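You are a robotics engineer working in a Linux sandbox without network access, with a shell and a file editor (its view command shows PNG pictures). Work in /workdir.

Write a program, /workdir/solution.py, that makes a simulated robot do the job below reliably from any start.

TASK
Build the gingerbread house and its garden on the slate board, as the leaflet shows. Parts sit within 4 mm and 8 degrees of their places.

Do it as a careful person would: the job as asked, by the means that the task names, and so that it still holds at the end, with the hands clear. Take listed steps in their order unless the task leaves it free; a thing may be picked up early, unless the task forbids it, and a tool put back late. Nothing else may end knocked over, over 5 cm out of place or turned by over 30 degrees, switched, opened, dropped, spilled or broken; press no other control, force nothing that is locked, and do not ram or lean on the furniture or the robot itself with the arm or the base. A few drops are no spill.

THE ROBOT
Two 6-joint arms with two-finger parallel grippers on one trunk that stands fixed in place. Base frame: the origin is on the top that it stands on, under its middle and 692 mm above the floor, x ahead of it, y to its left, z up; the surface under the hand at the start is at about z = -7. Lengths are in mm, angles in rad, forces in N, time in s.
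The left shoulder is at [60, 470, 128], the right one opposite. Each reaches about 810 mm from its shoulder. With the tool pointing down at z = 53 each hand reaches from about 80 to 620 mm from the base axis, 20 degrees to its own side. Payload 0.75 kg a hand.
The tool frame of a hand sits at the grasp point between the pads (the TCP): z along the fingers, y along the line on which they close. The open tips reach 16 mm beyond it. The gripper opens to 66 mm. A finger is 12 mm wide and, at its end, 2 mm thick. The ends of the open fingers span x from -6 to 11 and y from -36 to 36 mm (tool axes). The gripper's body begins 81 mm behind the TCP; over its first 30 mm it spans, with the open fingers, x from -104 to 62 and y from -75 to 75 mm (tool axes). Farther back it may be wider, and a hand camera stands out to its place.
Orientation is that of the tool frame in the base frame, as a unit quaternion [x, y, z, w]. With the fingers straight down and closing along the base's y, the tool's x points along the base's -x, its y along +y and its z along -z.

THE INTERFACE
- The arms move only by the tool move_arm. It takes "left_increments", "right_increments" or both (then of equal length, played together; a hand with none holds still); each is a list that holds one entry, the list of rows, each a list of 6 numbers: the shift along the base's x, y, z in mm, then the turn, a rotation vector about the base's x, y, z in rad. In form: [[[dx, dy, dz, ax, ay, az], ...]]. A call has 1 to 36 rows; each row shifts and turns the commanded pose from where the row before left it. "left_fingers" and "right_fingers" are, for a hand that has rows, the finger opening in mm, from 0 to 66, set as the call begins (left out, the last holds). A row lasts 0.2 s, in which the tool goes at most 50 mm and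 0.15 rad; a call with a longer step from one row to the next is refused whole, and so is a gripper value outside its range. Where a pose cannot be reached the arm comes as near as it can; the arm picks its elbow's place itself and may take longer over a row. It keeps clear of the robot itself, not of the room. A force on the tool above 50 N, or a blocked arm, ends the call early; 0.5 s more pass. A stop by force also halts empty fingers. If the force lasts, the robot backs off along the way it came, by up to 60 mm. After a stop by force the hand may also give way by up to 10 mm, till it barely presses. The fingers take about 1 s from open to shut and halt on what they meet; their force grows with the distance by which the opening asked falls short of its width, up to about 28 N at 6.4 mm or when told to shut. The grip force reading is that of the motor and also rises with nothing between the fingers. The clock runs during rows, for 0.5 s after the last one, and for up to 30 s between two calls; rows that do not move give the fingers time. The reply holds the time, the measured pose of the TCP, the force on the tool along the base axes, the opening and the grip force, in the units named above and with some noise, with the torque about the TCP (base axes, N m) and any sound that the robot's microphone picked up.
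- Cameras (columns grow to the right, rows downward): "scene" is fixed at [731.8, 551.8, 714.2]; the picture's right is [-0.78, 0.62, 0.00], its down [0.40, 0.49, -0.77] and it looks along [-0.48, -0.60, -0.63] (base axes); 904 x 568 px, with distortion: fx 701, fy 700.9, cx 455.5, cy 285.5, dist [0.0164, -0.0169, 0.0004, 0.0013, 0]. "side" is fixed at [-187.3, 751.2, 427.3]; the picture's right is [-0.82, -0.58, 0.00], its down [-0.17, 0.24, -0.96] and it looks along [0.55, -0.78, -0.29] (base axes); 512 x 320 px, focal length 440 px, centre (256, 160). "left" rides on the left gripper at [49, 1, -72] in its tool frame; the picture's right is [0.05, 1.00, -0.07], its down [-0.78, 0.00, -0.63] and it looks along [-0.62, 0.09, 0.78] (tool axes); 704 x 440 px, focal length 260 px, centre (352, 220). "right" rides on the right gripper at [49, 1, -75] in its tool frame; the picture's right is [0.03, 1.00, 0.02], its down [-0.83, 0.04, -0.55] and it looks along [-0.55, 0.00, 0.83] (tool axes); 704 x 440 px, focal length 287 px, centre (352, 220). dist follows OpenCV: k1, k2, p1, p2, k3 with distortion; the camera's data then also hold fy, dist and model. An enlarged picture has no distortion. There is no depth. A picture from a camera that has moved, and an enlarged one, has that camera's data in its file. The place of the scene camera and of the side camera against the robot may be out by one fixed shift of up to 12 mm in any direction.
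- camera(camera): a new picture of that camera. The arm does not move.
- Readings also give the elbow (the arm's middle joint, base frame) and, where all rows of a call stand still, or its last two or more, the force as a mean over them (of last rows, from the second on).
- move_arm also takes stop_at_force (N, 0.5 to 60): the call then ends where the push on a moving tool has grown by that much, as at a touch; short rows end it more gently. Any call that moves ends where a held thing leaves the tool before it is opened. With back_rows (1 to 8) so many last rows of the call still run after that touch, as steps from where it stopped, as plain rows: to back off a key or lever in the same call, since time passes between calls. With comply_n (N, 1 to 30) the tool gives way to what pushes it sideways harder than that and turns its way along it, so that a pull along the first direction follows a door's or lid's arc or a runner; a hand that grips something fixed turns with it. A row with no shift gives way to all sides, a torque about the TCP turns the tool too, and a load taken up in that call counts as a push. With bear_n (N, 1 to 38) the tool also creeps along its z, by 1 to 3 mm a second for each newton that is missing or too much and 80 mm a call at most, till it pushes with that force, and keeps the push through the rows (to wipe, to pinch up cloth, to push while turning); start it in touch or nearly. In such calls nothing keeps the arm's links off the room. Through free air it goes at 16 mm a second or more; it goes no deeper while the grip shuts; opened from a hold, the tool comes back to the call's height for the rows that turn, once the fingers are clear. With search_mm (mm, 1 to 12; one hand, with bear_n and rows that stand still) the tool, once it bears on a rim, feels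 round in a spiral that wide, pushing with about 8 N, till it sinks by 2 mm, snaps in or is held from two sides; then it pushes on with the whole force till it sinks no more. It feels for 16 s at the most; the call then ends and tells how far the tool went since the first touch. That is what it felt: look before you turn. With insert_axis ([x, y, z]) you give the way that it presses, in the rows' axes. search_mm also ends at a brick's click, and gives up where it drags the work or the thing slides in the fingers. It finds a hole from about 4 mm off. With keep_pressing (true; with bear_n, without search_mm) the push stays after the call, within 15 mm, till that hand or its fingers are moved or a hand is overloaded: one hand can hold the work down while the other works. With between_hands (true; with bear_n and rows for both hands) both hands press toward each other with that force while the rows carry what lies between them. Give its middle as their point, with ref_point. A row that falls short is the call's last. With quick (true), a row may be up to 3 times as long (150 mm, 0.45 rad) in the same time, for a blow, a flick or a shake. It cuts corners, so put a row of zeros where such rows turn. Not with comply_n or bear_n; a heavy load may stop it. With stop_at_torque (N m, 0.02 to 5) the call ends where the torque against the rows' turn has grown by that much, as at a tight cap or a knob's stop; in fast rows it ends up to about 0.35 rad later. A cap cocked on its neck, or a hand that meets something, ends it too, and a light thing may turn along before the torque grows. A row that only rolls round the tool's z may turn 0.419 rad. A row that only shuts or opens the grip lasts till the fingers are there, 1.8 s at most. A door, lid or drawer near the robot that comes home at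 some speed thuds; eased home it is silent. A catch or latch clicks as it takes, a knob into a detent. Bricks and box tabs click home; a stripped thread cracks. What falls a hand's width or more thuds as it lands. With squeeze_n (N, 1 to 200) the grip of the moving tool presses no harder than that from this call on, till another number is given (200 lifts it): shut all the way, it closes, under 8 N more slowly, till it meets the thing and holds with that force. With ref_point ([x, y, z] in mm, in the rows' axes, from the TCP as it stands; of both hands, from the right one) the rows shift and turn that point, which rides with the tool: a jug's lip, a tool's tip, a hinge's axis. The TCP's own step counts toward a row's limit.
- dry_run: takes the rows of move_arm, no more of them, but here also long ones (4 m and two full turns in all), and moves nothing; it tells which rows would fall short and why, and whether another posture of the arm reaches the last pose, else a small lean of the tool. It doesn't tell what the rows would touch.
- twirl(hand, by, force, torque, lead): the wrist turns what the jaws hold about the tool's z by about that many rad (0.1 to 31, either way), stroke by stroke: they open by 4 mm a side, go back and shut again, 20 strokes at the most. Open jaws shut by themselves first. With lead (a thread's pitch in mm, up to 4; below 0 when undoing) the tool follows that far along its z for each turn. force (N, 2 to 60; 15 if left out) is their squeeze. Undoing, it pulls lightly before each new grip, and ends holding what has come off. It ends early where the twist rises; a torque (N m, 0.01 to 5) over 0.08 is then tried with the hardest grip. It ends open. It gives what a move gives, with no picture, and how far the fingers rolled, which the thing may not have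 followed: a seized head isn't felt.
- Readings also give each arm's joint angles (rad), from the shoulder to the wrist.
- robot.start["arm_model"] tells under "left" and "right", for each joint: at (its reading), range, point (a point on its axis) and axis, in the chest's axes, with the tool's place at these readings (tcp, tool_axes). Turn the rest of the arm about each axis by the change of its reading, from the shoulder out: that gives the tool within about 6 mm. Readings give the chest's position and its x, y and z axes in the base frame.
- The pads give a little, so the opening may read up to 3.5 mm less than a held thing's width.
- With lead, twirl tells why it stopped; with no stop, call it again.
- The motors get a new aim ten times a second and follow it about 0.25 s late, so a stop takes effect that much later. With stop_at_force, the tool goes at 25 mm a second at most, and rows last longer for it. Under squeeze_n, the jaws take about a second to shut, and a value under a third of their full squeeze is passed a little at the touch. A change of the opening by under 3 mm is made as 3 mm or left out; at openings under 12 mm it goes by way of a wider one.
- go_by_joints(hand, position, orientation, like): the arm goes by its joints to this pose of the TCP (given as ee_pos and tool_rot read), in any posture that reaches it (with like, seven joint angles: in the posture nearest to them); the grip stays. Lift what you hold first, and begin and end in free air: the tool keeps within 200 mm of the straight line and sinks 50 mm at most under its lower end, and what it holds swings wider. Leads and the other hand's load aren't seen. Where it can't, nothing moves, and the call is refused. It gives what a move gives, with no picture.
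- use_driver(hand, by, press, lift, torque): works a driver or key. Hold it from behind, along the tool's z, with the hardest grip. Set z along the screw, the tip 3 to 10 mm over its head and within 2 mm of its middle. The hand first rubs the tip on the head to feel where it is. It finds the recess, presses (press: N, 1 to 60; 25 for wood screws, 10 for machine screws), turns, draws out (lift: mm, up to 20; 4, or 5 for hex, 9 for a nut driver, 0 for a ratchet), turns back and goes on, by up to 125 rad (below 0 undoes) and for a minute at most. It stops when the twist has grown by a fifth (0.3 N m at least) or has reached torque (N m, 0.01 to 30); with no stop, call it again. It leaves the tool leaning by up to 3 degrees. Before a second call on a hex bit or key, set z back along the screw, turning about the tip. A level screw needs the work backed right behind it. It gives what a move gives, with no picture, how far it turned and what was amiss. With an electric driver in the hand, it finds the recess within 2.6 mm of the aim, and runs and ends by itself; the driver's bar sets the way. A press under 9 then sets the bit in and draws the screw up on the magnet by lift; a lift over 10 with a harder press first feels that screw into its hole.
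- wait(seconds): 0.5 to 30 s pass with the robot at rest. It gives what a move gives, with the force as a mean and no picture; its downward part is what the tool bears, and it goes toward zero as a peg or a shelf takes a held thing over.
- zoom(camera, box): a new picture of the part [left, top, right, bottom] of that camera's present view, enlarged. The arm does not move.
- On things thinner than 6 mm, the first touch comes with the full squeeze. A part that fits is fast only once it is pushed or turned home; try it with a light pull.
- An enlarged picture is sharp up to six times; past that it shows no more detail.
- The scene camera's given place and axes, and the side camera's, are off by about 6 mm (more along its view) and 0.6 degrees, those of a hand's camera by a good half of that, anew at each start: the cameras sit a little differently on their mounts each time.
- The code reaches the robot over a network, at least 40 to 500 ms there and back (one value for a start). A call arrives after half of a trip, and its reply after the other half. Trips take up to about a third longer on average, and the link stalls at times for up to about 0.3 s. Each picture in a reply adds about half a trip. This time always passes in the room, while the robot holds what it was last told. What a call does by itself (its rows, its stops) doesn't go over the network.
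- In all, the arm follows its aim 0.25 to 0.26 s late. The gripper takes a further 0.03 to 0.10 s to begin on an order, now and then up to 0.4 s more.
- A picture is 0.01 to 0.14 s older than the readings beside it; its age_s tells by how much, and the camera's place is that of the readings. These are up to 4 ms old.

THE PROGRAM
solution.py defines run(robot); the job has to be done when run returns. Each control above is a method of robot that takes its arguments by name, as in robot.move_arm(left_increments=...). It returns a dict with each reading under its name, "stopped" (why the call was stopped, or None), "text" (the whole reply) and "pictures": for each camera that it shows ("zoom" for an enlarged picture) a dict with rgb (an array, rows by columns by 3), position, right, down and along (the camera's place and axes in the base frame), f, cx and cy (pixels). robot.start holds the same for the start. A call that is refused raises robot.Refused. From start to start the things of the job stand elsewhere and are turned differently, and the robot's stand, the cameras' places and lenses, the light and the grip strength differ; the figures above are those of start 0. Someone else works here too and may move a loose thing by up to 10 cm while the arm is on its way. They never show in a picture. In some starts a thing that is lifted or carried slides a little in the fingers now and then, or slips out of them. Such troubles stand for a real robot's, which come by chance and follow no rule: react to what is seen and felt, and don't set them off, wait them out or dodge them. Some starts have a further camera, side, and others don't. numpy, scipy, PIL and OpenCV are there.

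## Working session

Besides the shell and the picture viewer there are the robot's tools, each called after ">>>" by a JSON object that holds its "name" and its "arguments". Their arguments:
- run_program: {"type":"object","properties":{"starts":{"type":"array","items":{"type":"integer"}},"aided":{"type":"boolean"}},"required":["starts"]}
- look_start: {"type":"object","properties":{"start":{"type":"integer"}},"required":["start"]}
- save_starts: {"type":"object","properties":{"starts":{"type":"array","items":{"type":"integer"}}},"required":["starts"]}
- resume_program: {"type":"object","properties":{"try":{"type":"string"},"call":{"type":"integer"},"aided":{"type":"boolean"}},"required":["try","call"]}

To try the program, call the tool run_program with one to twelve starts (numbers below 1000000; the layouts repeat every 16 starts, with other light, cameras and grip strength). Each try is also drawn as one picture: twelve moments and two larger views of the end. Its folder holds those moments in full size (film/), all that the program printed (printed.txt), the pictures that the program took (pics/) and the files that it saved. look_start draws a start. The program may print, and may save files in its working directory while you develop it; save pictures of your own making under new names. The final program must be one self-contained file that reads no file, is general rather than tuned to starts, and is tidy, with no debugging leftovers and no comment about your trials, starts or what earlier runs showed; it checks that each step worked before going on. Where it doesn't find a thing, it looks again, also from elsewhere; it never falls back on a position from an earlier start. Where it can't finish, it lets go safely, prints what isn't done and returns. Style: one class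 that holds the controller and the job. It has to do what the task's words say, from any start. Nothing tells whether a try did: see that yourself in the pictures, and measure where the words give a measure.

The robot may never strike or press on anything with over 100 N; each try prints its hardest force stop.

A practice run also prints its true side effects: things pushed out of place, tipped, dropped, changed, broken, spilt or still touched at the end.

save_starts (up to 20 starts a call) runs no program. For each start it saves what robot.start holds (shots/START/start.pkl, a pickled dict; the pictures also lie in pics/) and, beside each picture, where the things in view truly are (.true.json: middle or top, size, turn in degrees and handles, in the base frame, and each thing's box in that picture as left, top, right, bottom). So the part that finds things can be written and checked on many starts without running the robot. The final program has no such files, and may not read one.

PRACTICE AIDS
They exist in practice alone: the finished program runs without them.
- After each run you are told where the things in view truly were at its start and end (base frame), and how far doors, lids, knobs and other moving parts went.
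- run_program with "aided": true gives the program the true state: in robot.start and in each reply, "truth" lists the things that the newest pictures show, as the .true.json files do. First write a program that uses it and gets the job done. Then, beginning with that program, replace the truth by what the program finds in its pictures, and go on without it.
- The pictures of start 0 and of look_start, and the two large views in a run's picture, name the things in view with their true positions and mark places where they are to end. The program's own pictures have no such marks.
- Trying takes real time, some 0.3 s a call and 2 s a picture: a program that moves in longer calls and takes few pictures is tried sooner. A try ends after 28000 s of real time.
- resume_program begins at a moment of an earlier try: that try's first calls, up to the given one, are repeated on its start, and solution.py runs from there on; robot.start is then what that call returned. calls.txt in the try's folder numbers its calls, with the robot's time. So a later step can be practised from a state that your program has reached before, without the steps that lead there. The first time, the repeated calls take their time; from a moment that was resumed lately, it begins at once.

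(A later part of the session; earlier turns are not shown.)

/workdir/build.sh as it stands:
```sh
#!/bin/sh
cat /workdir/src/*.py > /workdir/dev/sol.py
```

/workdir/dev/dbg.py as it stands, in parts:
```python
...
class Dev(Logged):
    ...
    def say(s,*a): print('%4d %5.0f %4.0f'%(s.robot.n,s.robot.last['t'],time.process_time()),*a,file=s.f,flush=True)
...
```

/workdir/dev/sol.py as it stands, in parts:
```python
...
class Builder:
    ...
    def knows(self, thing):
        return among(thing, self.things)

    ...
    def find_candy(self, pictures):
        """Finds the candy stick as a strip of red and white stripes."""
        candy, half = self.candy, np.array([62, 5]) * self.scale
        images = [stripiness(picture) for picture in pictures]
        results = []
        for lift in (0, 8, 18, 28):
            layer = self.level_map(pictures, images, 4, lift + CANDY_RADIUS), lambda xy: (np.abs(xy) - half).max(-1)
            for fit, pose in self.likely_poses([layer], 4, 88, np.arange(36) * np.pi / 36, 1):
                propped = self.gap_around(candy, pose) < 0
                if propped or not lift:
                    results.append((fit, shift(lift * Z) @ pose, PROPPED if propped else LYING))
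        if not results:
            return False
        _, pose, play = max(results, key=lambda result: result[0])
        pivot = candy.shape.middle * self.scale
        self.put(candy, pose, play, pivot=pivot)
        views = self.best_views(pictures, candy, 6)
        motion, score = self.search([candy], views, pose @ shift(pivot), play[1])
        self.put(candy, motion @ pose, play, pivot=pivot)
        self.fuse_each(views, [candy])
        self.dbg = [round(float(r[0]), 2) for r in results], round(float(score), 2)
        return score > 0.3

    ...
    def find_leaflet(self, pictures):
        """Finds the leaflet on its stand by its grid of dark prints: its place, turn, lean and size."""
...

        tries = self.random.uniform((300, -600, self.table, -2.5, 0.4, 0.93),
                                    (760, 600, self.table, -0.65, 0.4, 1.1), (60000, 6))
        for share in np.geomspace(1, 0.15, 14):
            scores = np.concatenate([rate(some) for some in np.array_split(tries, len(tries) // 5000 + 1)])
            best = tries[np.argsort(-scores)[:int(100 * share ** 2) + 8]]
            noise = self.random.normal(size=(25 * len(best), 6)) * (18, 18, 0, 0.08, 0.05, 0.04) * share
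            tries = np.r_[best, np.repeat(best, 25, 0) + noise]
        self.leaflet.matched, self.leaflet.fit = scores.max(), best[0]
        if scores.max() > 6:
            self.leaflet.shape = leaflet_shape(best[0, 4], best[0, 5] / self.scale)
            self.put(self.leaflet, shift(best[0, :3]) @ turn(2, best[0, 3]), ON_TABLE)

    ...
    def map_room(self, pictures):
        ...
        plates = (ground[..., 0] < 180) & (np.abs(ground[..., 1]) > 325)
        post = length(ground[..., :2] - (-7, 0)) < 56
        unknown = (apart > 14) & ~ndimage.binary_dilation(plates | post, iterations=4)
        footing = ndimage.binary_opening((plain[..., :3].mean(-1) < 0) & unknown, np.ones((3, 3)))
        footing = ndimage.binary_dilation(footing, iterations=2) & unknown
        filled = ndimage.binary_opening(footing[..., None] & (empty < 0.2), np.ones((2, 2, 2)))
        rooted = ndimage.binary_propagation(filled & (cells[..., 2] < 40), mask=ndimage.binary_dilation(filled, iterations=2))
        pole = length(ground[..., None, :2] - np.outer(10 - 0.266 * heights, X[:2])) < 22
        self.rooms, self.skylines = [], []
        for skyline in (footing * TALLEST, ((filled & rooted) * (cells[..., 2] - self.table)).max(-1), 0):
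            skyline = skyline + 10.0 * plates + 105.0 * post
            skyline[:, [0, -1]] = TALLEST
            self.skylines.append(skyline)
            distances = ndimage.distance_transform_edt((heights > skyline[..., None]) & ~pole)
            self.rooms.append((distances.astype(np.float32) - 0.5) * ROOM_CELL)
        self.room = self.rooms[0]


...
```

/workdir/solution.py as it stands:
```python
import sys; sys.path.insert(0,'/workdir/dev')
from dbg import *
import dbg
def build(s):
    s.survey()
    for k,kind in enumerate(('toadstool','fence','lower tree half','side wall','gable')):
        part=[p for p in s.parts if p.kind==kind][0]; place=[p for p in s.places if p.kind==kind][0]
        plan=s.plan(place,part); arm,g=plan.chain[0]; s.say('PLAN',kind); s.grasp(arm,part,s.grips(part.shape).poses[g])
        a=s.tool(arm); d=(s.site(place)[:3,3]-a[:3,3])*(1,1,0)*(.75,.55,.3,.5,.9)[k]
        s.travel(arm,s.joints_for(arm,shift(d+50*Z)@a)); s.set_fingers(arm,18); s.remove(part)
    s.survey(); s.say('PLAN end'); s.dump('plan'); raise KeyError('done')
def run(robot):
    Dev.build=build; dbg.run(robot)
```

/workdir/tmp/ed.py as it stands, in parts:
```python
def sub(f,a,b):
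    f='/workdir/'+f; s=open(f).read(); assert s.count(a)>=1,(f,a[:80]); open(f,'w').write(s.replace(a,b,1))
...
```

```bash
cd /workdir && cat src/90_job.py
```

```text
    # ----------------------------------------------------------------------------------------- the job

    def grasp(self, arm, part, grip):
        """Takes hold of the part, where it stands or from the other hand."""
        def tool_at(back):
            return self.pose(part) @ grip @ shift(-back * Z)

        if not self.examine(arm, self.outline_points(part), self.pose(part)[:3, 1], [[part]]):
            self.surveyed = False
            raise RuntimeError("the %s is not where it was" % part.kind)
        self.set_fingers(arm, self.opening(part))
        self.approach(arm, [tool_at(STANDOFF), tool_at(0), shift(self.lift_height(part) * Z) @ tool_at(0)], bool(part.arm))
        self.look([arm.name], self.outline_points(part), part)
        company = [part.on] + self.riders(part.on) if part.on else []
        if not (self.seen(part) or self.seen(*company)) or self.miss(arm, tool_at(STANDOFF)) > 25:
            raise RuntimeError("the %s has been moved" % part.kind)
        self.steer(arm, tool_at(STANDOFF - 10))
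        self.settle(arm, tool_at(STANDOFF - 12), (4, 2, 6))
        self.steer(arm, tool_at(8))
        if part is self.candy:
            self.settle(arm, tool_at(5), (2, 1.2, 1.5))
            if not self.lower(arm, tool_at, 5, 0):
                self.steer(arm, self.tool(arm) @ shift(-Z), True)
        else:
            self.settle(arm, tool_at(0), (2, 0.8, 1.5))
            if self.miss(arm, tool_at(0)) > 5:
                raise RuntimeError("the fingers did not get round the %s" % part.kind)
        self.set_fingers(arm, 0)
        if abs(arm.gap - 2 * part.shape.high[1] * self.scale) > 3.5:
            raise RuntimeError("the fingers missed the %s" % part.kind)
        giver, holder, lifted = part.arm, part.on, shift(self.lift_height(part) * Z) @ self.tool(arm)
        self.note_held(arm, part, grip)
        if giver:
            self.withdraw(giver, part)
        else:
            self.steer(arm, shift(6 * Z) @ self.tool(arm), True)
            self.steer(arm, lifted)
        if holder:
            self.loosen(holder.index, 3 * NUDGED)

    def note_held(self, arm, part, grip):
        """The fingers have squared the part up between them, and left it as it was in their plane."""
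        pivot = carry(inverse(self.pose(part)) @ self.tool(arm), PAD) * (1, 0, 1)
        slip = step_between(np.eye(4), shift(-pivot) @ grip @ inverse(self.tool(arm)) @ self.pose(part) @ shift(pivot))
        pose = self.tool(arm) @ inverse(grip) @ shift(pivot) @ twist(slip * (1, 0, 1, 0, 1, 0)) @ shift(-pivot)
        self.put(part, pose, IN_HAND, arm=arm, pivot=pivot)

    def note_placed(self, part, place):
        self.put(part, self.site(place), place.play, on=place.on)
        part.place, part.astray = place, False

    def miss(self, arm, tool):
        return length(step_between(self.tool(arm), tool)[:3])

    def withdraw(self, arm, part):
        self.set_fingers(arm, self.opening(part) - 4)
        start = self.tool(arm)
        for back in (8, STANDOFF):
            self.steer(arm, self.retreat(start, back, part.place))

    def set_down(self, arm, place, end):
        """Guides the held part into its place by sight, lets go of it there and looks how it sits."""
        part, watcher = arm.held, self.other(arm)
        groups = [[part], [place.on] + self.riders(place.on)] if place.on else [[part]]
        gates = [gate * self.scale - end[2, 3] for gate in place.gates] or [4]

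        def tool_at(level):
            return shift(level * Z) @ self.site(place) @ end @ inverse(self.pose(part)) @ self.tool(arm)

        def height():
            return self.middle(part)[2] - carry(self.site(place) @ end, part.shape.middle * self.scale)[2]

        def scene():
            points = self.outline_points(part)
            return np.r_[points, carry(self.site(place) @ inverse(self.pose(part)), points)]

        def check():
            self.loosen(part.index, IN_HAND[0] / 3)
            self.look(self.cameras, scene())
            if not all(self.seen(*group) for group in groups) or self.miss(arm, tool_at(height())) > 15:
                raise RuntimeError("the %s or its place has moved" % part.kind)

        def passes(gate):
            if not self.lower(arm, tool_at, gate + 1, max(gate - 6, 1)):
                return False
            if gate > gates[-1]:
                check()
            return height() < gate - 1.5

        stages = [tool_at(level) for level in (gates[0] + 26, gates[0] / 2, 0)]
        arm.claim = self.approach(arm, stages + [self.retreat(stages[-1], STANDOFF, place)])
        if watcher.held:
            check()
        elif not self.examine(watcher, scene(), self.site(place)[:3, 1], groups, self.cameras):
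            self.surveyed = self.seen(*groups[-1])
            raise RuntimeError("the %s and its place were not both seen" % part.kind)
        arm.claim = arm.claim[:0]
        if self.miss(arm, tool_at(gates[0] + 26)) > 25:
            raise RuntimeError("the %s or its place has moved" % part.kind)
        self.steer(arm, tool_at(gates[0] + 17))
        self.steer(arm, tool_at(gates[0] + 10))
        for gate, floor in zip(gates, [gate + 8 for gate in gates[1:]] + [3]):
            for attempt in range(4):
                self.steer(arm, tool_at(gate + 4), gate < gates[0])
                check()
                if (attempt or gate == gates[0]) and among(place, self.places) and self.doubtful():
                    raise RuntimeError("a part that was in its place has shifted")
                self.settle(arm, tool_at(gate + 3), (1.5, 1, 2.5), gate < gates[0])
                if passes(gate) or not place.gates:
                    break
                for thing in groups[-1]:
                    self.loosen(thing.index, thing.play[0] / 2 * self.seen(thing))
            else:
                raise RuntimeError("the %s did not go in" % part.kind)
            if gate - 8 > floor and not self.lower(arm, tool_at, gate - 6, floor, 2.5):
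                raise RuntimeError("the %s stuck" % part.kind)
        for _ in range(3):
            self.lower(arm, tool_at, height(), 0)
            check()
            if height() < 1.5:
                break
        if height() > 3.5:
            raise RuntimeError("the %s did not go all the way down" % part.kind)
        self.note_placed(part, place)
        self.withdraw(arm, part)
        self.loosen(groups[-1][0].index, NUDGED)
        self.look(self.cameras, scene(), part)
        if self.in_place(part) and (part.shown < 40 or part.matched < 0.6):
            self.inspect(part)

    def carry_out(self, plan):
        grips = self.grips(plan.part.shape)
        for arm, grip in plan.chain:
            plan.grip = grip
            if plan.part.arm is self.other(arm):
                self.travel(plan.part.arm, self.meeting(plan.part.arm, grips.poses[grip]))
            if plan.part.arm is not arm:
                self.grasp(arm, plan.part, grips.poses[grip])
        self.set_down(plan.part.arm, plan.place, plan.end)

    def open_places(self):
        filled = [part.place for part in self.parts if self.in_place(part)]
        return [place for place in self.places if not among(place, filled)]

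    def due_places(self):
        """The open places of the leaflet's first step that isn't done."""
        waiting = self.open_places()
        return [place for place in waiting if place.step == waiting[0].step]

    def places_aside(self, part):
        """Where the part can be put out of the way: its slot in the rack, or for the candy the bare table."""
        if part is not self.candy:
            return [part.slot]
        spots = twist(self.random.uniform((120, -480, self.table, 0, 0, -1.6), (480, 480, self.table, 0, 0, 1.6), (300, 6)))
        spots = [spot for spot in spots if self.room_at(carry(spot, part.shape.rim[:, :3])).min() > 45
                 and self.gap_around(part, spot) > 35]
        spots.sort(key=lambda spot: length(spot[:3, 3] - self.middle(part)))
        return [Record(kind="table", on=None, pose=spot, gates=(), play=LYING) for spot in spots[:4]]

    def wanted_moves(self):
        """Lists of (place, part) to choose the next move from, the most urgent list first."""
        due = self.due_places()
        if due[0].kind != self.candy.kind and self.knows(self.candy) and (self.candy.arm or any(
                shape_distance(self.shapes[place.kind], carry(inverse(self.site(place)), self.outline_points(self.candy))).min() < 20
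                for place in due)):
            yield [(place, self.candy) for place in self.places_aside(self.candy)]
        free = [part for part in self.parts if self.knows(part) and not self.in_place(part)]
        moves = [(place, part) for place in due for part in free if place.kind == part.kind]
        yield [(place, part) for place, part in moves if part.place is place]
        moves = [(place, part) for place, part in moves if not among(place, [other.place for other in free])]
        yield [(place, part) for place, part in moves if part.arm]
        yield [(place, part) for part in free if part.arm for place in self.places_aside(part)]
        yield moves

    def next_plan(self):
        for moves in self.wanted_moves():
            for self.room in self.rooms:
                plan = min((self.plan(*move) for move in moves), key=lambda plan: plan.cost, default=None)
                if plan and np.isfinite(plan.cost):
                    return plan
        self.room, self.surveyed = self.rooms[0], False
        raise RuntimeError("no %s can be got at" % self.due_places()[0].kind)

    def back_off(self):
        """Takes both hands clear of whatever they are at, and notes a part that has left the fingers."""
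        for arm in self.arms:
            arm.claim = arm.claim[:0]
            if arm.held and arm.gap < 2.5:
                self.remove(arm.held)
            if not arm.held and arm.gap < OPENING - 5:
                self.set_fingers(arm, OPENING)
        for arm in sorted(self.arms, key=lambda arm: bool(arm.held)) if self.rooms else ():
            start = self.tool(arm)
            for way in (6, 20, 45, 70, 95, 120):
                goal = shift(way * Z) @ start if arm.held else start @ shift(-way * Z)
                q = self.joints_for(arm, goal)
                here, there = self.clearance(arm, np.array([arm.q, q]))
                if here > 12 or there < min(here, 0) - 4 or joint_room(q) < -0.05:
                    break
                self.steer(arm, goal, way < 10)

    def build(self):
        """Works through the leaflet; after a trouble it backs off and goes on from what it then finds."""
        troubles, shaken = 0, False
        for _ in range(60):
            plan = None
            try:
                if shaken:
                    self.back_off()
                if troubles > 15:
                    return
                if not self.surveyed or (self.knows(self.candy) and self.candy.missed and not self.candy.on):
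                    self.survey()
                for part in self.doubtful():
                    self.inspect(part)
                if self.open_places():
                    self.reviewed, plan = False, self.next_plan()
                    self.carry_out(plan)
                elif self.reviewed:
                    return
                else:
                    self.review()
                shaken = False
            except (RuntimeError, self.robot.Refused) as trouble:
                print("Trouble: %s" % trouble)
                troubles, shaken = troubles + 1, True
                if plan:
                    self.grips(plan.part.shape).costs[plan.grip] += 0.4

    def finish(self):
        """Puts down whatever is still held and takes the hands clear of the work."""
        for arm in self.arms if self.rooms else ():
            try:
                if arm.held:
                    self.carry_out(min((self.plan(place, arm.held) for place in self.places_aside(arm.held)),
                                       key=lambda plan: plan.cost))
                self.travel(arm, self.joints_for(arm, shift((260, 330 * arm.side, 310)) @ turn(1, np.pi)))
            except (RuntimeError, self.robot.Refused) as trouble:
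                print("Trouble: %s" % trouble)
        missing = [place.kind for place in self.open_places()]
        print("Not done: " + ", ".join(missing) if missing else "All parts are in their places.")


def run(robot):
    builder = Builder(robot)
    builder.build()
    builder.finish()
```

```bash
cd /workdir && cat dev/dbg.py && cat dev/solution_dev.py && cat tmp/ed.py
```

```text
"""logging wrapper for practice runs"""
import os,sys,time,pickle,traceback,copy,gzip; sys.path[:0]=['/workdir/dev','/workdir/tmp']
from off import *
def gs(b,g):
    p=carry(g,PAD)/b.scale; return '%d,%d/%d%s'%(round(p[0]),round(p[2]),round(np.degrees(np.arctan2(-g[0,2],-g[2,2]))),'' if g[1,1]>0 else 'f')
def sd(v): return np.r_[v[:3],np.degrees(v[3:])]
def ix(x,xs): return next((i for i,y in enumerate(xs) if y is x),None)
def allthings(b): return b.parts+b.racks+[b.board,b.leaflet,b.rest,b.trial]
def enc(b,x):
    if isinstance(x,Record):
        for tag,xs in (('arm',b.arms),('thing',allthings(b)),('place',b.places)):
            if ix(x,xs) is not None: return ('@',tag,ix(x,xs))
        return ('@','rec',{k:enc(b,v) for k,v in vars(x).items()})
    return list(x) if isinstance(x,dict) else x
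def dec(b,x):
    if isinstance(x,tuple) and len(x)==3 and isinstance(x[0],str) and x[0]=='@':
        return Record(**{k:dec(b,v) for k,v in x[2].items()}) if x[1]=='rec' else dict(arm=b.arms,thing=allthings(b),place=b.places)[x[1]][x[2]]
    return x
class Spy:
    def __init__(s,r): s.r=r; s.start=r.start; s.Refused=r.Refused; s.n=0; s.last=r.start; s.truth=[]
    def __getattr__(s,k):
        def f(**a):
            s.n+=1; out=getattr(s.r,k)(**a)
            if 't' in out: s.last=out
            if k=='zoom': s.truth+=[t for t in out.get('truth',[]) if t not in s.truth]
            return out
        return f
def event(name):
    def f(s,*a,**k):
        top=s.depth==0; s.depth+=1
        if top: e=dict(n=s.robot.n,name=name,args=[enc(s,x) for x in a if not isinstance(x,list) or name=='look'],kw={j:enc(s,x) for j,x in k.items()},arms=[(m.q,m.gap) for m in s.arms]); s.shots={}; s.robot.truth=[]
        try: return getattr(Builder,name)(s,*a,**k)
        finally:
            s.depth-=1
            if top:
                if name=='look': e.update(shots=s.shots,truth=s.robot.truth,poses={ix(t,allthings(s)):s.model(t) for t in s.things})
                pickle.dump(e,s.ev); s.ev.flush()
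    return f
class Logged(Builder):
    depth=1; shots={}
    for k in('look','note_held','note_placed','loosen','forget','remove','put','find_board','find_rack','find_again','read_rack','find_candy','find_leaflet','find_camera','fuse_each'): vars()[k]=event(k)
class Dev(Logged):
    def __init__(s,robot):
        s.f=open('log.txt','w'); s.ev=open('events.pkl','wb'); s.moves=[]; s.t0=time.time(); super().__init__(Spy(robot)); s.depth=0
    def say(s,*a): print('%4d %5.0f %4.0f'%(s.robot.n,s.robot.last['t'],time.process_time()),*a,file=s.f,flush=True)
    def __getstate__(s):
        d={k:v for k,v in s.__dict__.items() if k not in('f','ev','robot','moves','quiet')}
        if s.rooms:
            if getattr(s,'saved',None) is not s.rooms: s.saved=s.rooms; s.roomfile=os.path.abspath('rooms%d.npy'%s.robot.n); np.save(s.roomfile,s.rooms)
            d.update(saved=None,rooms=s.roomfile,room=ix(s.room,s.rooms))
        return d
    def dump(s,tag,extra=None): pickle.dump((s,extra),gzip.open('st_%04d_%s.gz'%(s.robot.n,tag),'wb',1))
    def rows_for(s,arm,way):
        arm.dbg=dict(q0=arm.q,goal=way[-1],effort0=arm.effort,lead=arm.lead.copy()); return super().rows_for(arm,way)
    def play(s,moves,*t,**o):
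        try: super().play(moves,*t,**o)
        except RuntimeError: s.say('HALT',s.robot.last['text'][:300].split('\nt:')[0]); raise
        finally:
            who=sys._getframe(1).f_code.co_name
            if s.robot.last.get('sound'): s.say('SOUND',s.robot.last['sound'])
            for a,rows in moves:
                s.moves.append(dict(getattr(a,'dbg',{}),n=s.robot.n,who=who,arm=a.name,q=a.q,cmd=solve_joints(inverse(a.shoulder)@a.command),effort=a.effort,touch=t,rows=len(rows),F=s.robot.last[a.name+'_ft_force'],held=a.held and a.held.kind,opts=o))
                if who!='steer': s.say(' ',who,a.name,len(rows),'gap',a.gap,*(['q',np.array2string(a.q,precision=2)] if len(rows)>1 else []))
    def steer(s,arm,tool,*a,**k):
        d=step_between(s.tool(arm),tool); r=super().steer(arm,tool,*a,**k)
        s.say('   ',sys._getframe(1).f_code.co_name,arm.name[0],d[:3],'left',sd(r),'P %.1f'%s.pressure(arm)); return r
    def snap(s,*a,**k):
        p=super().snap(*a,**k)
        if p: p.n=s.shots[a[0]]=s.robot.n
        return p
    def fuse(s,pics,things):
        before={id(t):s.middle(t) for t in things}; tr=super().fuse(pics,things)
        if s.quiet is not None: s.quiet.append((pics,things))
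        elif sys._getframe(1).f_code.co_name!='fuse_each': s.report(pics,things,before)
        return tr
    def report(s,pics,things,before):
        s.say('    fuse',' '.join(p.camera.name[:2]+'%d'%(100*getattr(p,'matched',0)) for p in pics),'|',' '.join('%s%s:%d/%.2f/%.1f'%(t.kind[:2],'*' if t.arm else '',t.shown,t.matched,length(s.middle(t)-before[id(t)])) for t in sorted(things,key=lambda t:not t.arm) if t.shown))
        for p in pics: cv2.imwrite('v%04d%s.jpg'%(p.n,p.camera.name[0]),draw(s,p,things,k=1056/p.size[0]),[1,80])
    def read_rack(s,rack,parts,pics):
        r=super().read_rack(rack,parts,pics); s.say('read_rack',rack.kind,int(r),[p.kind[:2] for p in sorted(parts,key=lambda p:p.seat[1,3])]); return r
    def carry_out(s,p):
        G=s.grips(p.part.shape).poses
        if os.path.exists('/workdir/dev/SMOKE') and len(s.open_places())<14: raise KeyError('smoke ok')
        s.say('PLAN',p.part.kind,'->',p.place.kind[:5],'%.1f'%p.cost,'room',ix(s.room,s.rooms),*[a.name[0]+gs(s,G[g]) for a,g in p.chain],'end %.0f %.0f'%(p.end[2,3],np.degrees(np.arccos(p.end[2,2])))); s.dump('plan')
        super().carry_out(p)
        s.say('DONE',p.part.kind,sd(step_between(np.eye(4),inverse(s.site(p.place))@s.pose(p.part))),'misfit %.2f'%s.misfit(p.part,s.site(p.place)))
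    def overview(s):
        P=super().overview(); s.dump('overview',[(p.camera.name,p.n,[(q,g) for _,q,g in p.stands]) for p in P]); return P
    def inspect(s,p):
        s.say('INSPECT',p.kind,'%.2f'%s.misfit(p,s.site(p.place))); super().inspect(p); s.say('INSPECTED',p.place and sd(step_between(np.eye(4),inverse(s.site(p.place))@s.pose(p))),p.astray)
    def survey(s):
        super().survey(); s.say('SURVEY leaflet %.1f'%s.leaflet.matched,s.leaflet.fit[4:]*(57.3,100),'rest',s.knows(s.rest),'candy',s.knows(s.candy) and s.middle(s.candy),{k:c.sound for k,c in s.cameras.items() if not c.arm})
    def look(s,*a):
        seats=[(t,t.seat,s.pose(t)) for t in s.things]; s.quiet=[]; P=super().look(*a); pics,things=s.quiet[-1]; s.quiet=None
        for t,seat,pose in seats:
            if t.seat is not seat: s.say('JUMP',t.kind,'*'*bool(t.arm),sd(step_between(np.eye(4),inverse(pose@shift(t.pivot))@s.pose(t)@shift(t.pivot))))
        for p in pics: p.pose=s.lens_pose(p.camera,p.q)
        s.report(pics,things,{id(t):carry(pose,t.shape.middle*s.scale) for t,_,pose in seats}); return P
    quiet=None
def run(robot,cls=Dev,most=4):
    import sol
    b=cls(robot); count=[0]
    def told(text):
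        b.say('TOLD',text); print(b.robot.n,text[:90])
        if text.startswith('Trouble'):
            b.dump('trouble'); count[0]+=1
            if count[0]>=most: raise KeyError('too many troubles')
    sol.print=told
    try: b.build(); b.finish()
    except Exception as e: b.say(traceback.format_exc()); print(repr(e)[:100])
    finally:
        pickle.dump(b.moves,open('moves.pkl','wb')); b.dump('end'); print('real %.0f cpu %.0f open %d'%(time.time()-b.t0,time.process_time(),len(b.open_places())))
def load(f):
    b,x=pickle.load(gzip.open(f)); b.__class__=Builder; b.extra=x
    if isinstance(b.rooms,str): b.rooms=list(np.load(b.rooms)); b.room=b.rooms[b.room]
    return b
def state(run,n):
    return load([x for x in sorted(glob.glob(f'/workdir/runs/{run}/st_*.gz')) if int(x.split('st_')[-1][:4])<=n][-1])
def moves(run): return pickle.load(open(f'/workdir/runs/{run}/moves.pkl','rb'))
def events(run):
    f=open(f'/workdir/runs/{run}/events.pkl','rb')
    try:
        while 1: yield pickle.load(f)
    except EOFError: pass
def zoomfiles(run):
    z=[int(l.split()[0]) for l in open(f'/workdir/runs/{run}/calls.txt') if l.split()[-1]=='zoom']
    return dict(zip(z,sorted(glob.glob(f'/workdir/runs/{run}/pics/*zoom.png'),key=lambda f:int(os.path.basename(f).split('_')[0]))))
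def resurvey(run,n=0):
    """state right after an overview (the first at or after call n), ready for b.survey()"""
    f=[x for x in sorted(glob.glob(f'/workdir/runs/{run}/st_*overview.gz')) if int(x.split('st_')[-1][:4])>=n][0]
    b=load(f); Zf=zoomfiles(run); P=[]
    for name,k,st in b.extra:
        for a,(a.q,a.gap) in zip(b.arms,st): pass
        P.append(b.develop(b.cameras[name],u.load(Zf[k])))
    more=iter([j for j in Zf if j>k]); b.snap=lambda name,*a: b.develop(b.cameras[name],u.load(Zf[next(more)]))
    b.overview=lambda:list(P); b.study_rack=lambda r:None; return b,P
def runs(args): return [os.path.basename(r) for a in args for r in sorted(glob.glob(f'/workdir/runs/{a}*'))]
def fresh(b):
    """gives a loaded state the shapes of the present source"""
    new=kit_shapes()
    for t in allthings(b):
        if t is not b.leaflet: t.shape=new[t.kind]
        t.missed=getattr(t,"missed",False)
    b.shapes=new; b.reviewed=getattr(b,"reviewed",False); return b
def resumed(robot):
    """the state that was dumped at the call from which this run is resumed"""
    t=robot.start['t']; q=np.abs(np.delete(robot.start['left_joint angles'],2))
    for r in sorted(glob.glob('/workdir/runs/0*/log.txt'))[::-1]:
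        for n in {int(l.split()[0]) for l in open(r) if l[:4].strip().isdigit() and ('PLAN' in l or 'TOLD' in l) and abs(float(l.split()[1])-t)<15}:
            b=state(r.split('/')[-2],n)
            if np.abs(np.abs(b.arms[0].q)-q).max()<.004:
                fresh(b); b.__class__=Dev; b.robot=Spy(robot); b.f=open('log.txt','w'); b.ev=open('events.pkl','wb'); b.moves=[]; b.t0=time.time(); b.depth=0
                b.say('RESUMED',r,n); return b
import sys; sys.path.insert(0,'/workdir/dev')
import dbg
def run(robot): dbg.run(robot)
def sub(f,a,b):
    f='/workdir/'+f; s=open(f).read(); assert s.count(a)>=1,(f,a[:80]); open(f,'w').write(s.replace(a,b,1))
def method(f,name,new):
    """replace (or delete) a whole def"""
    import re
    f='/workdir/'+f; s=open(f).read(); m=re.search(r'^( *)def '+name+r'\(',s,re.M); assert m,name
    ind=len(m.group(1)); e=re.compile(r'\n+ {0,%d}[^ \n]'%ind).search(s,m.end()); end=e.start() if e else len(s.rstrip('\n'))
    open(f,'w').write(s[:m.start()]+new.strip('\n')+s[end:] if new else s[:m.start()].rstrip('\n')+s[end:])
```

```bash
cd /workdir && cat dev/fake.py; awk 'length > 120 {print FILENAME": "FNR": "length}' src/*.py | wc -l; df -h /workdir | tail -1
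```

```text
"""kinematic stand-in for the robot, drawn from a saved state: tests control flow offline.  usage: fake.py run [n_state] [hook]"""
import sys; sys.path[:0]=['/workdir/dev','/workdir/tmp']
from dbg import *
import dbg
COL={TABLE:(200,195,185),GINGER:(160,88,25),WOOD:(195,145,85),CLIP:(225,222,215),SLATE:(40,40,42),SUGAR:(235,228,220)}
def faces(shape):
    if not hasattr(shape,'faces'):
        shape.faces=[]
        for s in shape.solids:
            F=inverse(s.back)
            if s.field is None: P=np.array([(s.low[0],s.low[2]),(s.high[0],s.low[2]),(s.high[0],s.high[2]),(s.low[0],s.high[2])])
            else:
                E=s.edges@s.back[:3,:3].T; E[:,0]+=s.back[:3,3]; E=E[E[:,3,1]<-.9]; L=E[np.r_[True,length(np.diff(E[:,1],axis=0))>1e-6]]
                P=np.array([np.linalg.solve([a[2,::2],c[2,::2]],[a[2]@a[0],c[2]@c[0]]) for a,c in zip(np.roll(L,1,0),L) if abs(np.cross(a[2],c[2])[1])>1e-6])
            A,B=(np.insert(P,1,y,axis=1) for y in (s.low[1],s.high[1]))
            fs=[(A,-Y),(B,Y)]+[(np.array([A[i-1],A[i],B[i],B[i-1]]),np.cross(Y,unit(A[i]-A[i-1]))) for i in range(len(A))]
            shape.faces+=[(carry(F,v),F[:3,:3]@n,s.stuff) for v,n in fs]
    return shape.faces
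class Fake:
    class Refused(Exception): pass
    def __init__(s,W,hook=None):
        s.W=W; s.t=0; s.n=0; s.hook=hook; s.rng=np.random.default_rng(1); s.stop=None; os.makedirs('pics',exist_ok=True); s.calls=open('calls.txt','w')
        for t in W.things:
            if t.kind in('board','wide rack','narrow rack'): W.state[t.index[2:5]]=0
        for a in W.arms:
            a.cmd=shift((340,190*a.side,260))@turn(1,np.pi); a.q=solve_joints(inverse(a.shoulder)@a.cmd); a.gap=66.; s.follow(a); W.state[a.index[24:]]=0
        s.start=s.reply(); s.start['pictures']={}
        for k,c in W.cameras.items():
            p=W.as_read(c.arm,c.arm.q)@c.mount if c.arm else W.lens_pose(c)@twist((4,-5,6,.008,-.009,.005))
            s.start['pictures'][k]=dict(rgb=np.zeros((c.size[1],c.size[0],3)),f=c.f,cx=c.centre[0],cy=c.centre[1],position=p[:3,3],right=p[:3,0],down=p[:3,1],along=p[:3,2])
    def follow(s,a):
        c=solve_joints(inverse(a.shoulder)@a.cmd); c=c+SAG*joint_loads(c); k=joint_slack(c); a.q=np.clip(a.q,c-k,c+k); a.eff=c-a.q
    def reply(s):
        r=dict(t=s.t,stopped=s.stop,text=s.stop or ''); s.stop=None
        for a in s.W.arms:
            F=link_frames(a.q); ax=F[range(6),:3,JOINT_AXES]; w=np.linalg.solve(np.c_[np.cross(ax,F[3,:3,3]-F[:,:3,3])/1000,ax],TARE*joint_loads(a.q)-a.eff*STIFFNESS)
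            r.update({a.name+'_joint angles':np.insert(a.q*np.array([-a.side,1,1,-a.side,1,-a.side]),2,0),a.name+'_finger_gap':a.gap,a.name+'_ft_force':w[:3],a.name+'_wrist_torque':w[3:]})
        return r
    def drop(s,p):
        W=s.W; sites=[(pl.on,W.site(pl)) for pl in W.places if pl.kind==p.kind]+[(r,W.pose(r)@W.sized(shift((0,y,RACK_FLOOR)))) for r in W.racks for y in r.shape.slots]
        for on,site in sites:
            d=(inverse(site)@W.pose(p))[:3,3]
            if length(d[:2])<4 and d[2]<24: return W.put(p,site,IN_PLACE,on=on)
        m=W.middle(p); x=W.pose(p)[:3,0]; print('fake: dropped',p.kind,m); z=W.table+SLAB*W.scale*(np.abs(carry(inverse(W.model(W.board)),m))[:2]<(150,125)).all()
        W.put(p,shift((m[0],m[1],z+p.shape.high[1]*W.scale))@turn(2,np.arctan2(x[1],x[0]))@turn(0,0 if p is W.candy else np.pi/2)@shift(-p.shape.middle*W.scale),LYING)
    def tick(s,name):
        s.n+=1; print(s.n,s.t,'s',name,file=s.calls,flush=True)
        if s.hook: s.hook(s)
    def move_arm(s,**k):
        W=s.W; s.tick('move_arm')
        for a in W.arms:
            rows=k.get(a.name+'_increments'); g=k.get(a.name+'_fingers')
            if rows is None: continue
            rows=np.array(rows[0]); assert np.isfinite(rows).all() and len(rows)<=36 and length(rows[:,:3]).max()<=50 and length(rows[:,3:]).max()<=.15
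            if g is not None:
                a.gap=float(g)
                if g and a.held: s.drop(a.held)
                for p in W.parts if g==0 else ():
                    at=carry(inverse(W.model(p))@W.tool(a),PAD)
                    if abs(at[1])<8 and shape_distance(p.shape,at[None]*(1,0,1))<3: W.put(p,W.pose(p)@shift(Y*at[1]),IN_HAND,arm=a); a.gap=2*p.shape.high[1]*W.scale-.5
            for r in rows: a.cmd=shift(a.cmd[:3,3])@twist(r)@shift(-a.cmd[:3,3])@a.cmd; s.follow(a)
            s.t+=.7+.2*len(rows)
            if s.stop: a.cmd=W.as_read(a,a.q); s.follow(a)
        return s.reply()
    def zoom(s,camera,box):
        W=s.W; s.tick('zoom'); c=W.cameras[camera]; k=c.size[0]/(box[2]-box[0]); f=c.f*k; ctr=(c.centre-box[:2])*k; pose=W.lens_pose(c); back=inverse(pose); w,h=c.size
        im=np.full((h,w,3),(190,180,172),np.float32); zb=np.full((h,w),1e9); xs,ys=(np.arange(w)+.5-ctr[0])/f,(np.arange(h)+.5-ctr[1])/f
        for t in W.things:
            M=back@W.model(t)
            for v,n,stuff in faces(t.shape):
                v=carry(M,v); n=unit(M[:3,:3]@n)
                if n@v[0]>=0 or v[:,2].max()<10: continue
                if v[:,2].min()<10: v=np.array([x for p,q in zip(v,np.roll(v,-1,0)) for x in [p]*int(p[2]>=10)+([p+(q-p)*(10-p[2])/(q[2]-p[2])] if (p[2]<10)!=(q[2]<10) else [])])
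                px=v[:,:2]/v[:,2:]*f+ctr-.5; x0,y0=np.clip(px.min(0)-1,0,c.size).astype(int); x1,y1=np.clip(px.max(0)+2,0,c.size).astype(int)
                if x1<=x0 or y1<=y0: continue
                m=np.zeros(((y1-y0)*3,(x1-x0)*3),np.uint8); cv2.fillPoly(m,[np.round(((px-(x0,y0))*3+1)*16).astype(np.int32)],255,8,4); m=cv2.resize(m,(x1-x0,y1-y0),interpolation=cv2.INTER_AREA)
                J,I=np.nonzero(m>150); J+=y0; I+=x0; R=np.c_[xs[I],ys[J],np.ones(len(I))]; z=n@v[0]/(R@n-1e-9); ok=z<zb[J,I]; J,I=J[ok],I[ok]; zb[J,I]=z[ok]
                col=np.tile(COL[WOOD if t is W.rest else stuff],(len(I),1))*(.72+.28*(pose[:3,:3]@n)@(.2,.1,1))
                if t is W.candy: col[(carry(inverse(M),R[ok]*z[ok,None])@(1,.8,0))%16<7]=(200,40,40)
                if t is W.leaflet:
                    L=carry(turn(0,t.fit[4])@inverse(back@W.pose(t)),R[ok]*z[ok,None])/t.fit[5]
                    for p in PRINTS: col[(np.abs(L-p)<(33,9,20)).all(1)]=(60,50,40)
                im[J,I]=col
        for a in W.arms:
            for x,y,z,r in np.c_[carry(back@W.tool(a),finger_balls(a.gap)[:,:3]),finger_balls(a.gap)[:,3]]:
                if z>3*r:
                    m=np.zeros((h,w),np.uint8); cv2.circle(m,(int(x/z*f+ctr[0]),int(y/z*f+ctr[1])),int(r/z*f),1,-1); J,I=np.nonzero(m); ok=zb[J,I]>z; im[J[ok],I[ok]]=30
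        im=(cv2.GaussianBlur(im,(0,0),.7)+s.rng.normal(size=(h,w,1))).clip(0,255).astype(np.uint8); d=dict(f=f,cx=ctr[0],cy=ctr[1],position=[0]*3,right=[0]*3,down=[0]*3,along=[0]*3)
        import json; cv2.imwrite('pics/%03d_zoom.png'%s.n,im[:,:,::-1]); json.dump(d,open('pics/%03d_zoom.json'%s.n,'w'))
        return dict(pictures=dict(zoom=dict(d,rgb=im)))
def play(world,name='fake',hook=None,most=4):
    d='/workdir/runs/f_'+name; os.system(f'rm -rf {d}; mkdir {d}'); os.chdir(d); F=Fake(world,hook); dbg.run(F,most=most); W=F.W
    print(name,'calls',F.n,'off:',[pl.kind for pl in W.places if min(W.misfit(p,W.site(pl)) for p in W.parts if p.kind==pl.kind)>1])
if __name__=='__main__': play(state(sys.argv[1],45),sys.argv[1][-3:])
27
/dev/vda        252G  9.2G   72G  12% /
```

```bash
cd /workdir && cat > tmp/e100.py <<'EOF'
from ed import *
sub('src/60_find.py','''        self.dbg = [round(float(r[0]), 2) for r in results], round(float(score), 2)
''','')
sub('src/60_find.py','''        self.leaflet.matched, self.leaflet.fit = scores.max(), best[0]
''','')
sub('src/60_find.py','self.rooms, self.skylines = [], []','self.rooms = []')
sub('src/60_find.py','''            self.skylines.append(skyline)
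''','')
sub('dev/dbg.py',"""super().survey(); s.say('SURVEY leaflet %.1f'%s.leaflet.matched,s.leaflet.fit[4:]*(57.3,100),""",
"""super().survey(); s.say('SURVEY leaflet',s.knows(s.leaflet) and s.leaflet.fit[4:]*(57.3,100),""")
sub('dev/dbg.py',"""    def survey(s):""","""    def find_leaflet(s,P):
        import sol
        f=sol.leaflet_shape
        def g(lean,size): s.leaflet.fit=np.array([0,0,0,0,lean,size*s.scale]); return f(lean,size)
        sol.leaflet_shape=g
        try: super().find_leaflet(P)
        finally: sol.leaflet_shape=f
    def survey(s):""")
EOF
python3 tmp/e100.py && ./build.sh && cp dev/sol.py solution.py && python3 -m pyflakes solution.py 2>&1 | head; python3 -c "import solution" && echo ok; grep -n "skylines\|\.dbg\|\.fit" solution.py
```

```text
python3.13: No module named pyflakes
ok
927:                    track.where, track.fit = edge_candidates(track.picture, track.pixels, track.across, track.cues, reach)
930:                votes = track.fit * np.exp(-0.5 * ((track.where - expected[:, None]) / width[:, None]) ** 2)
```

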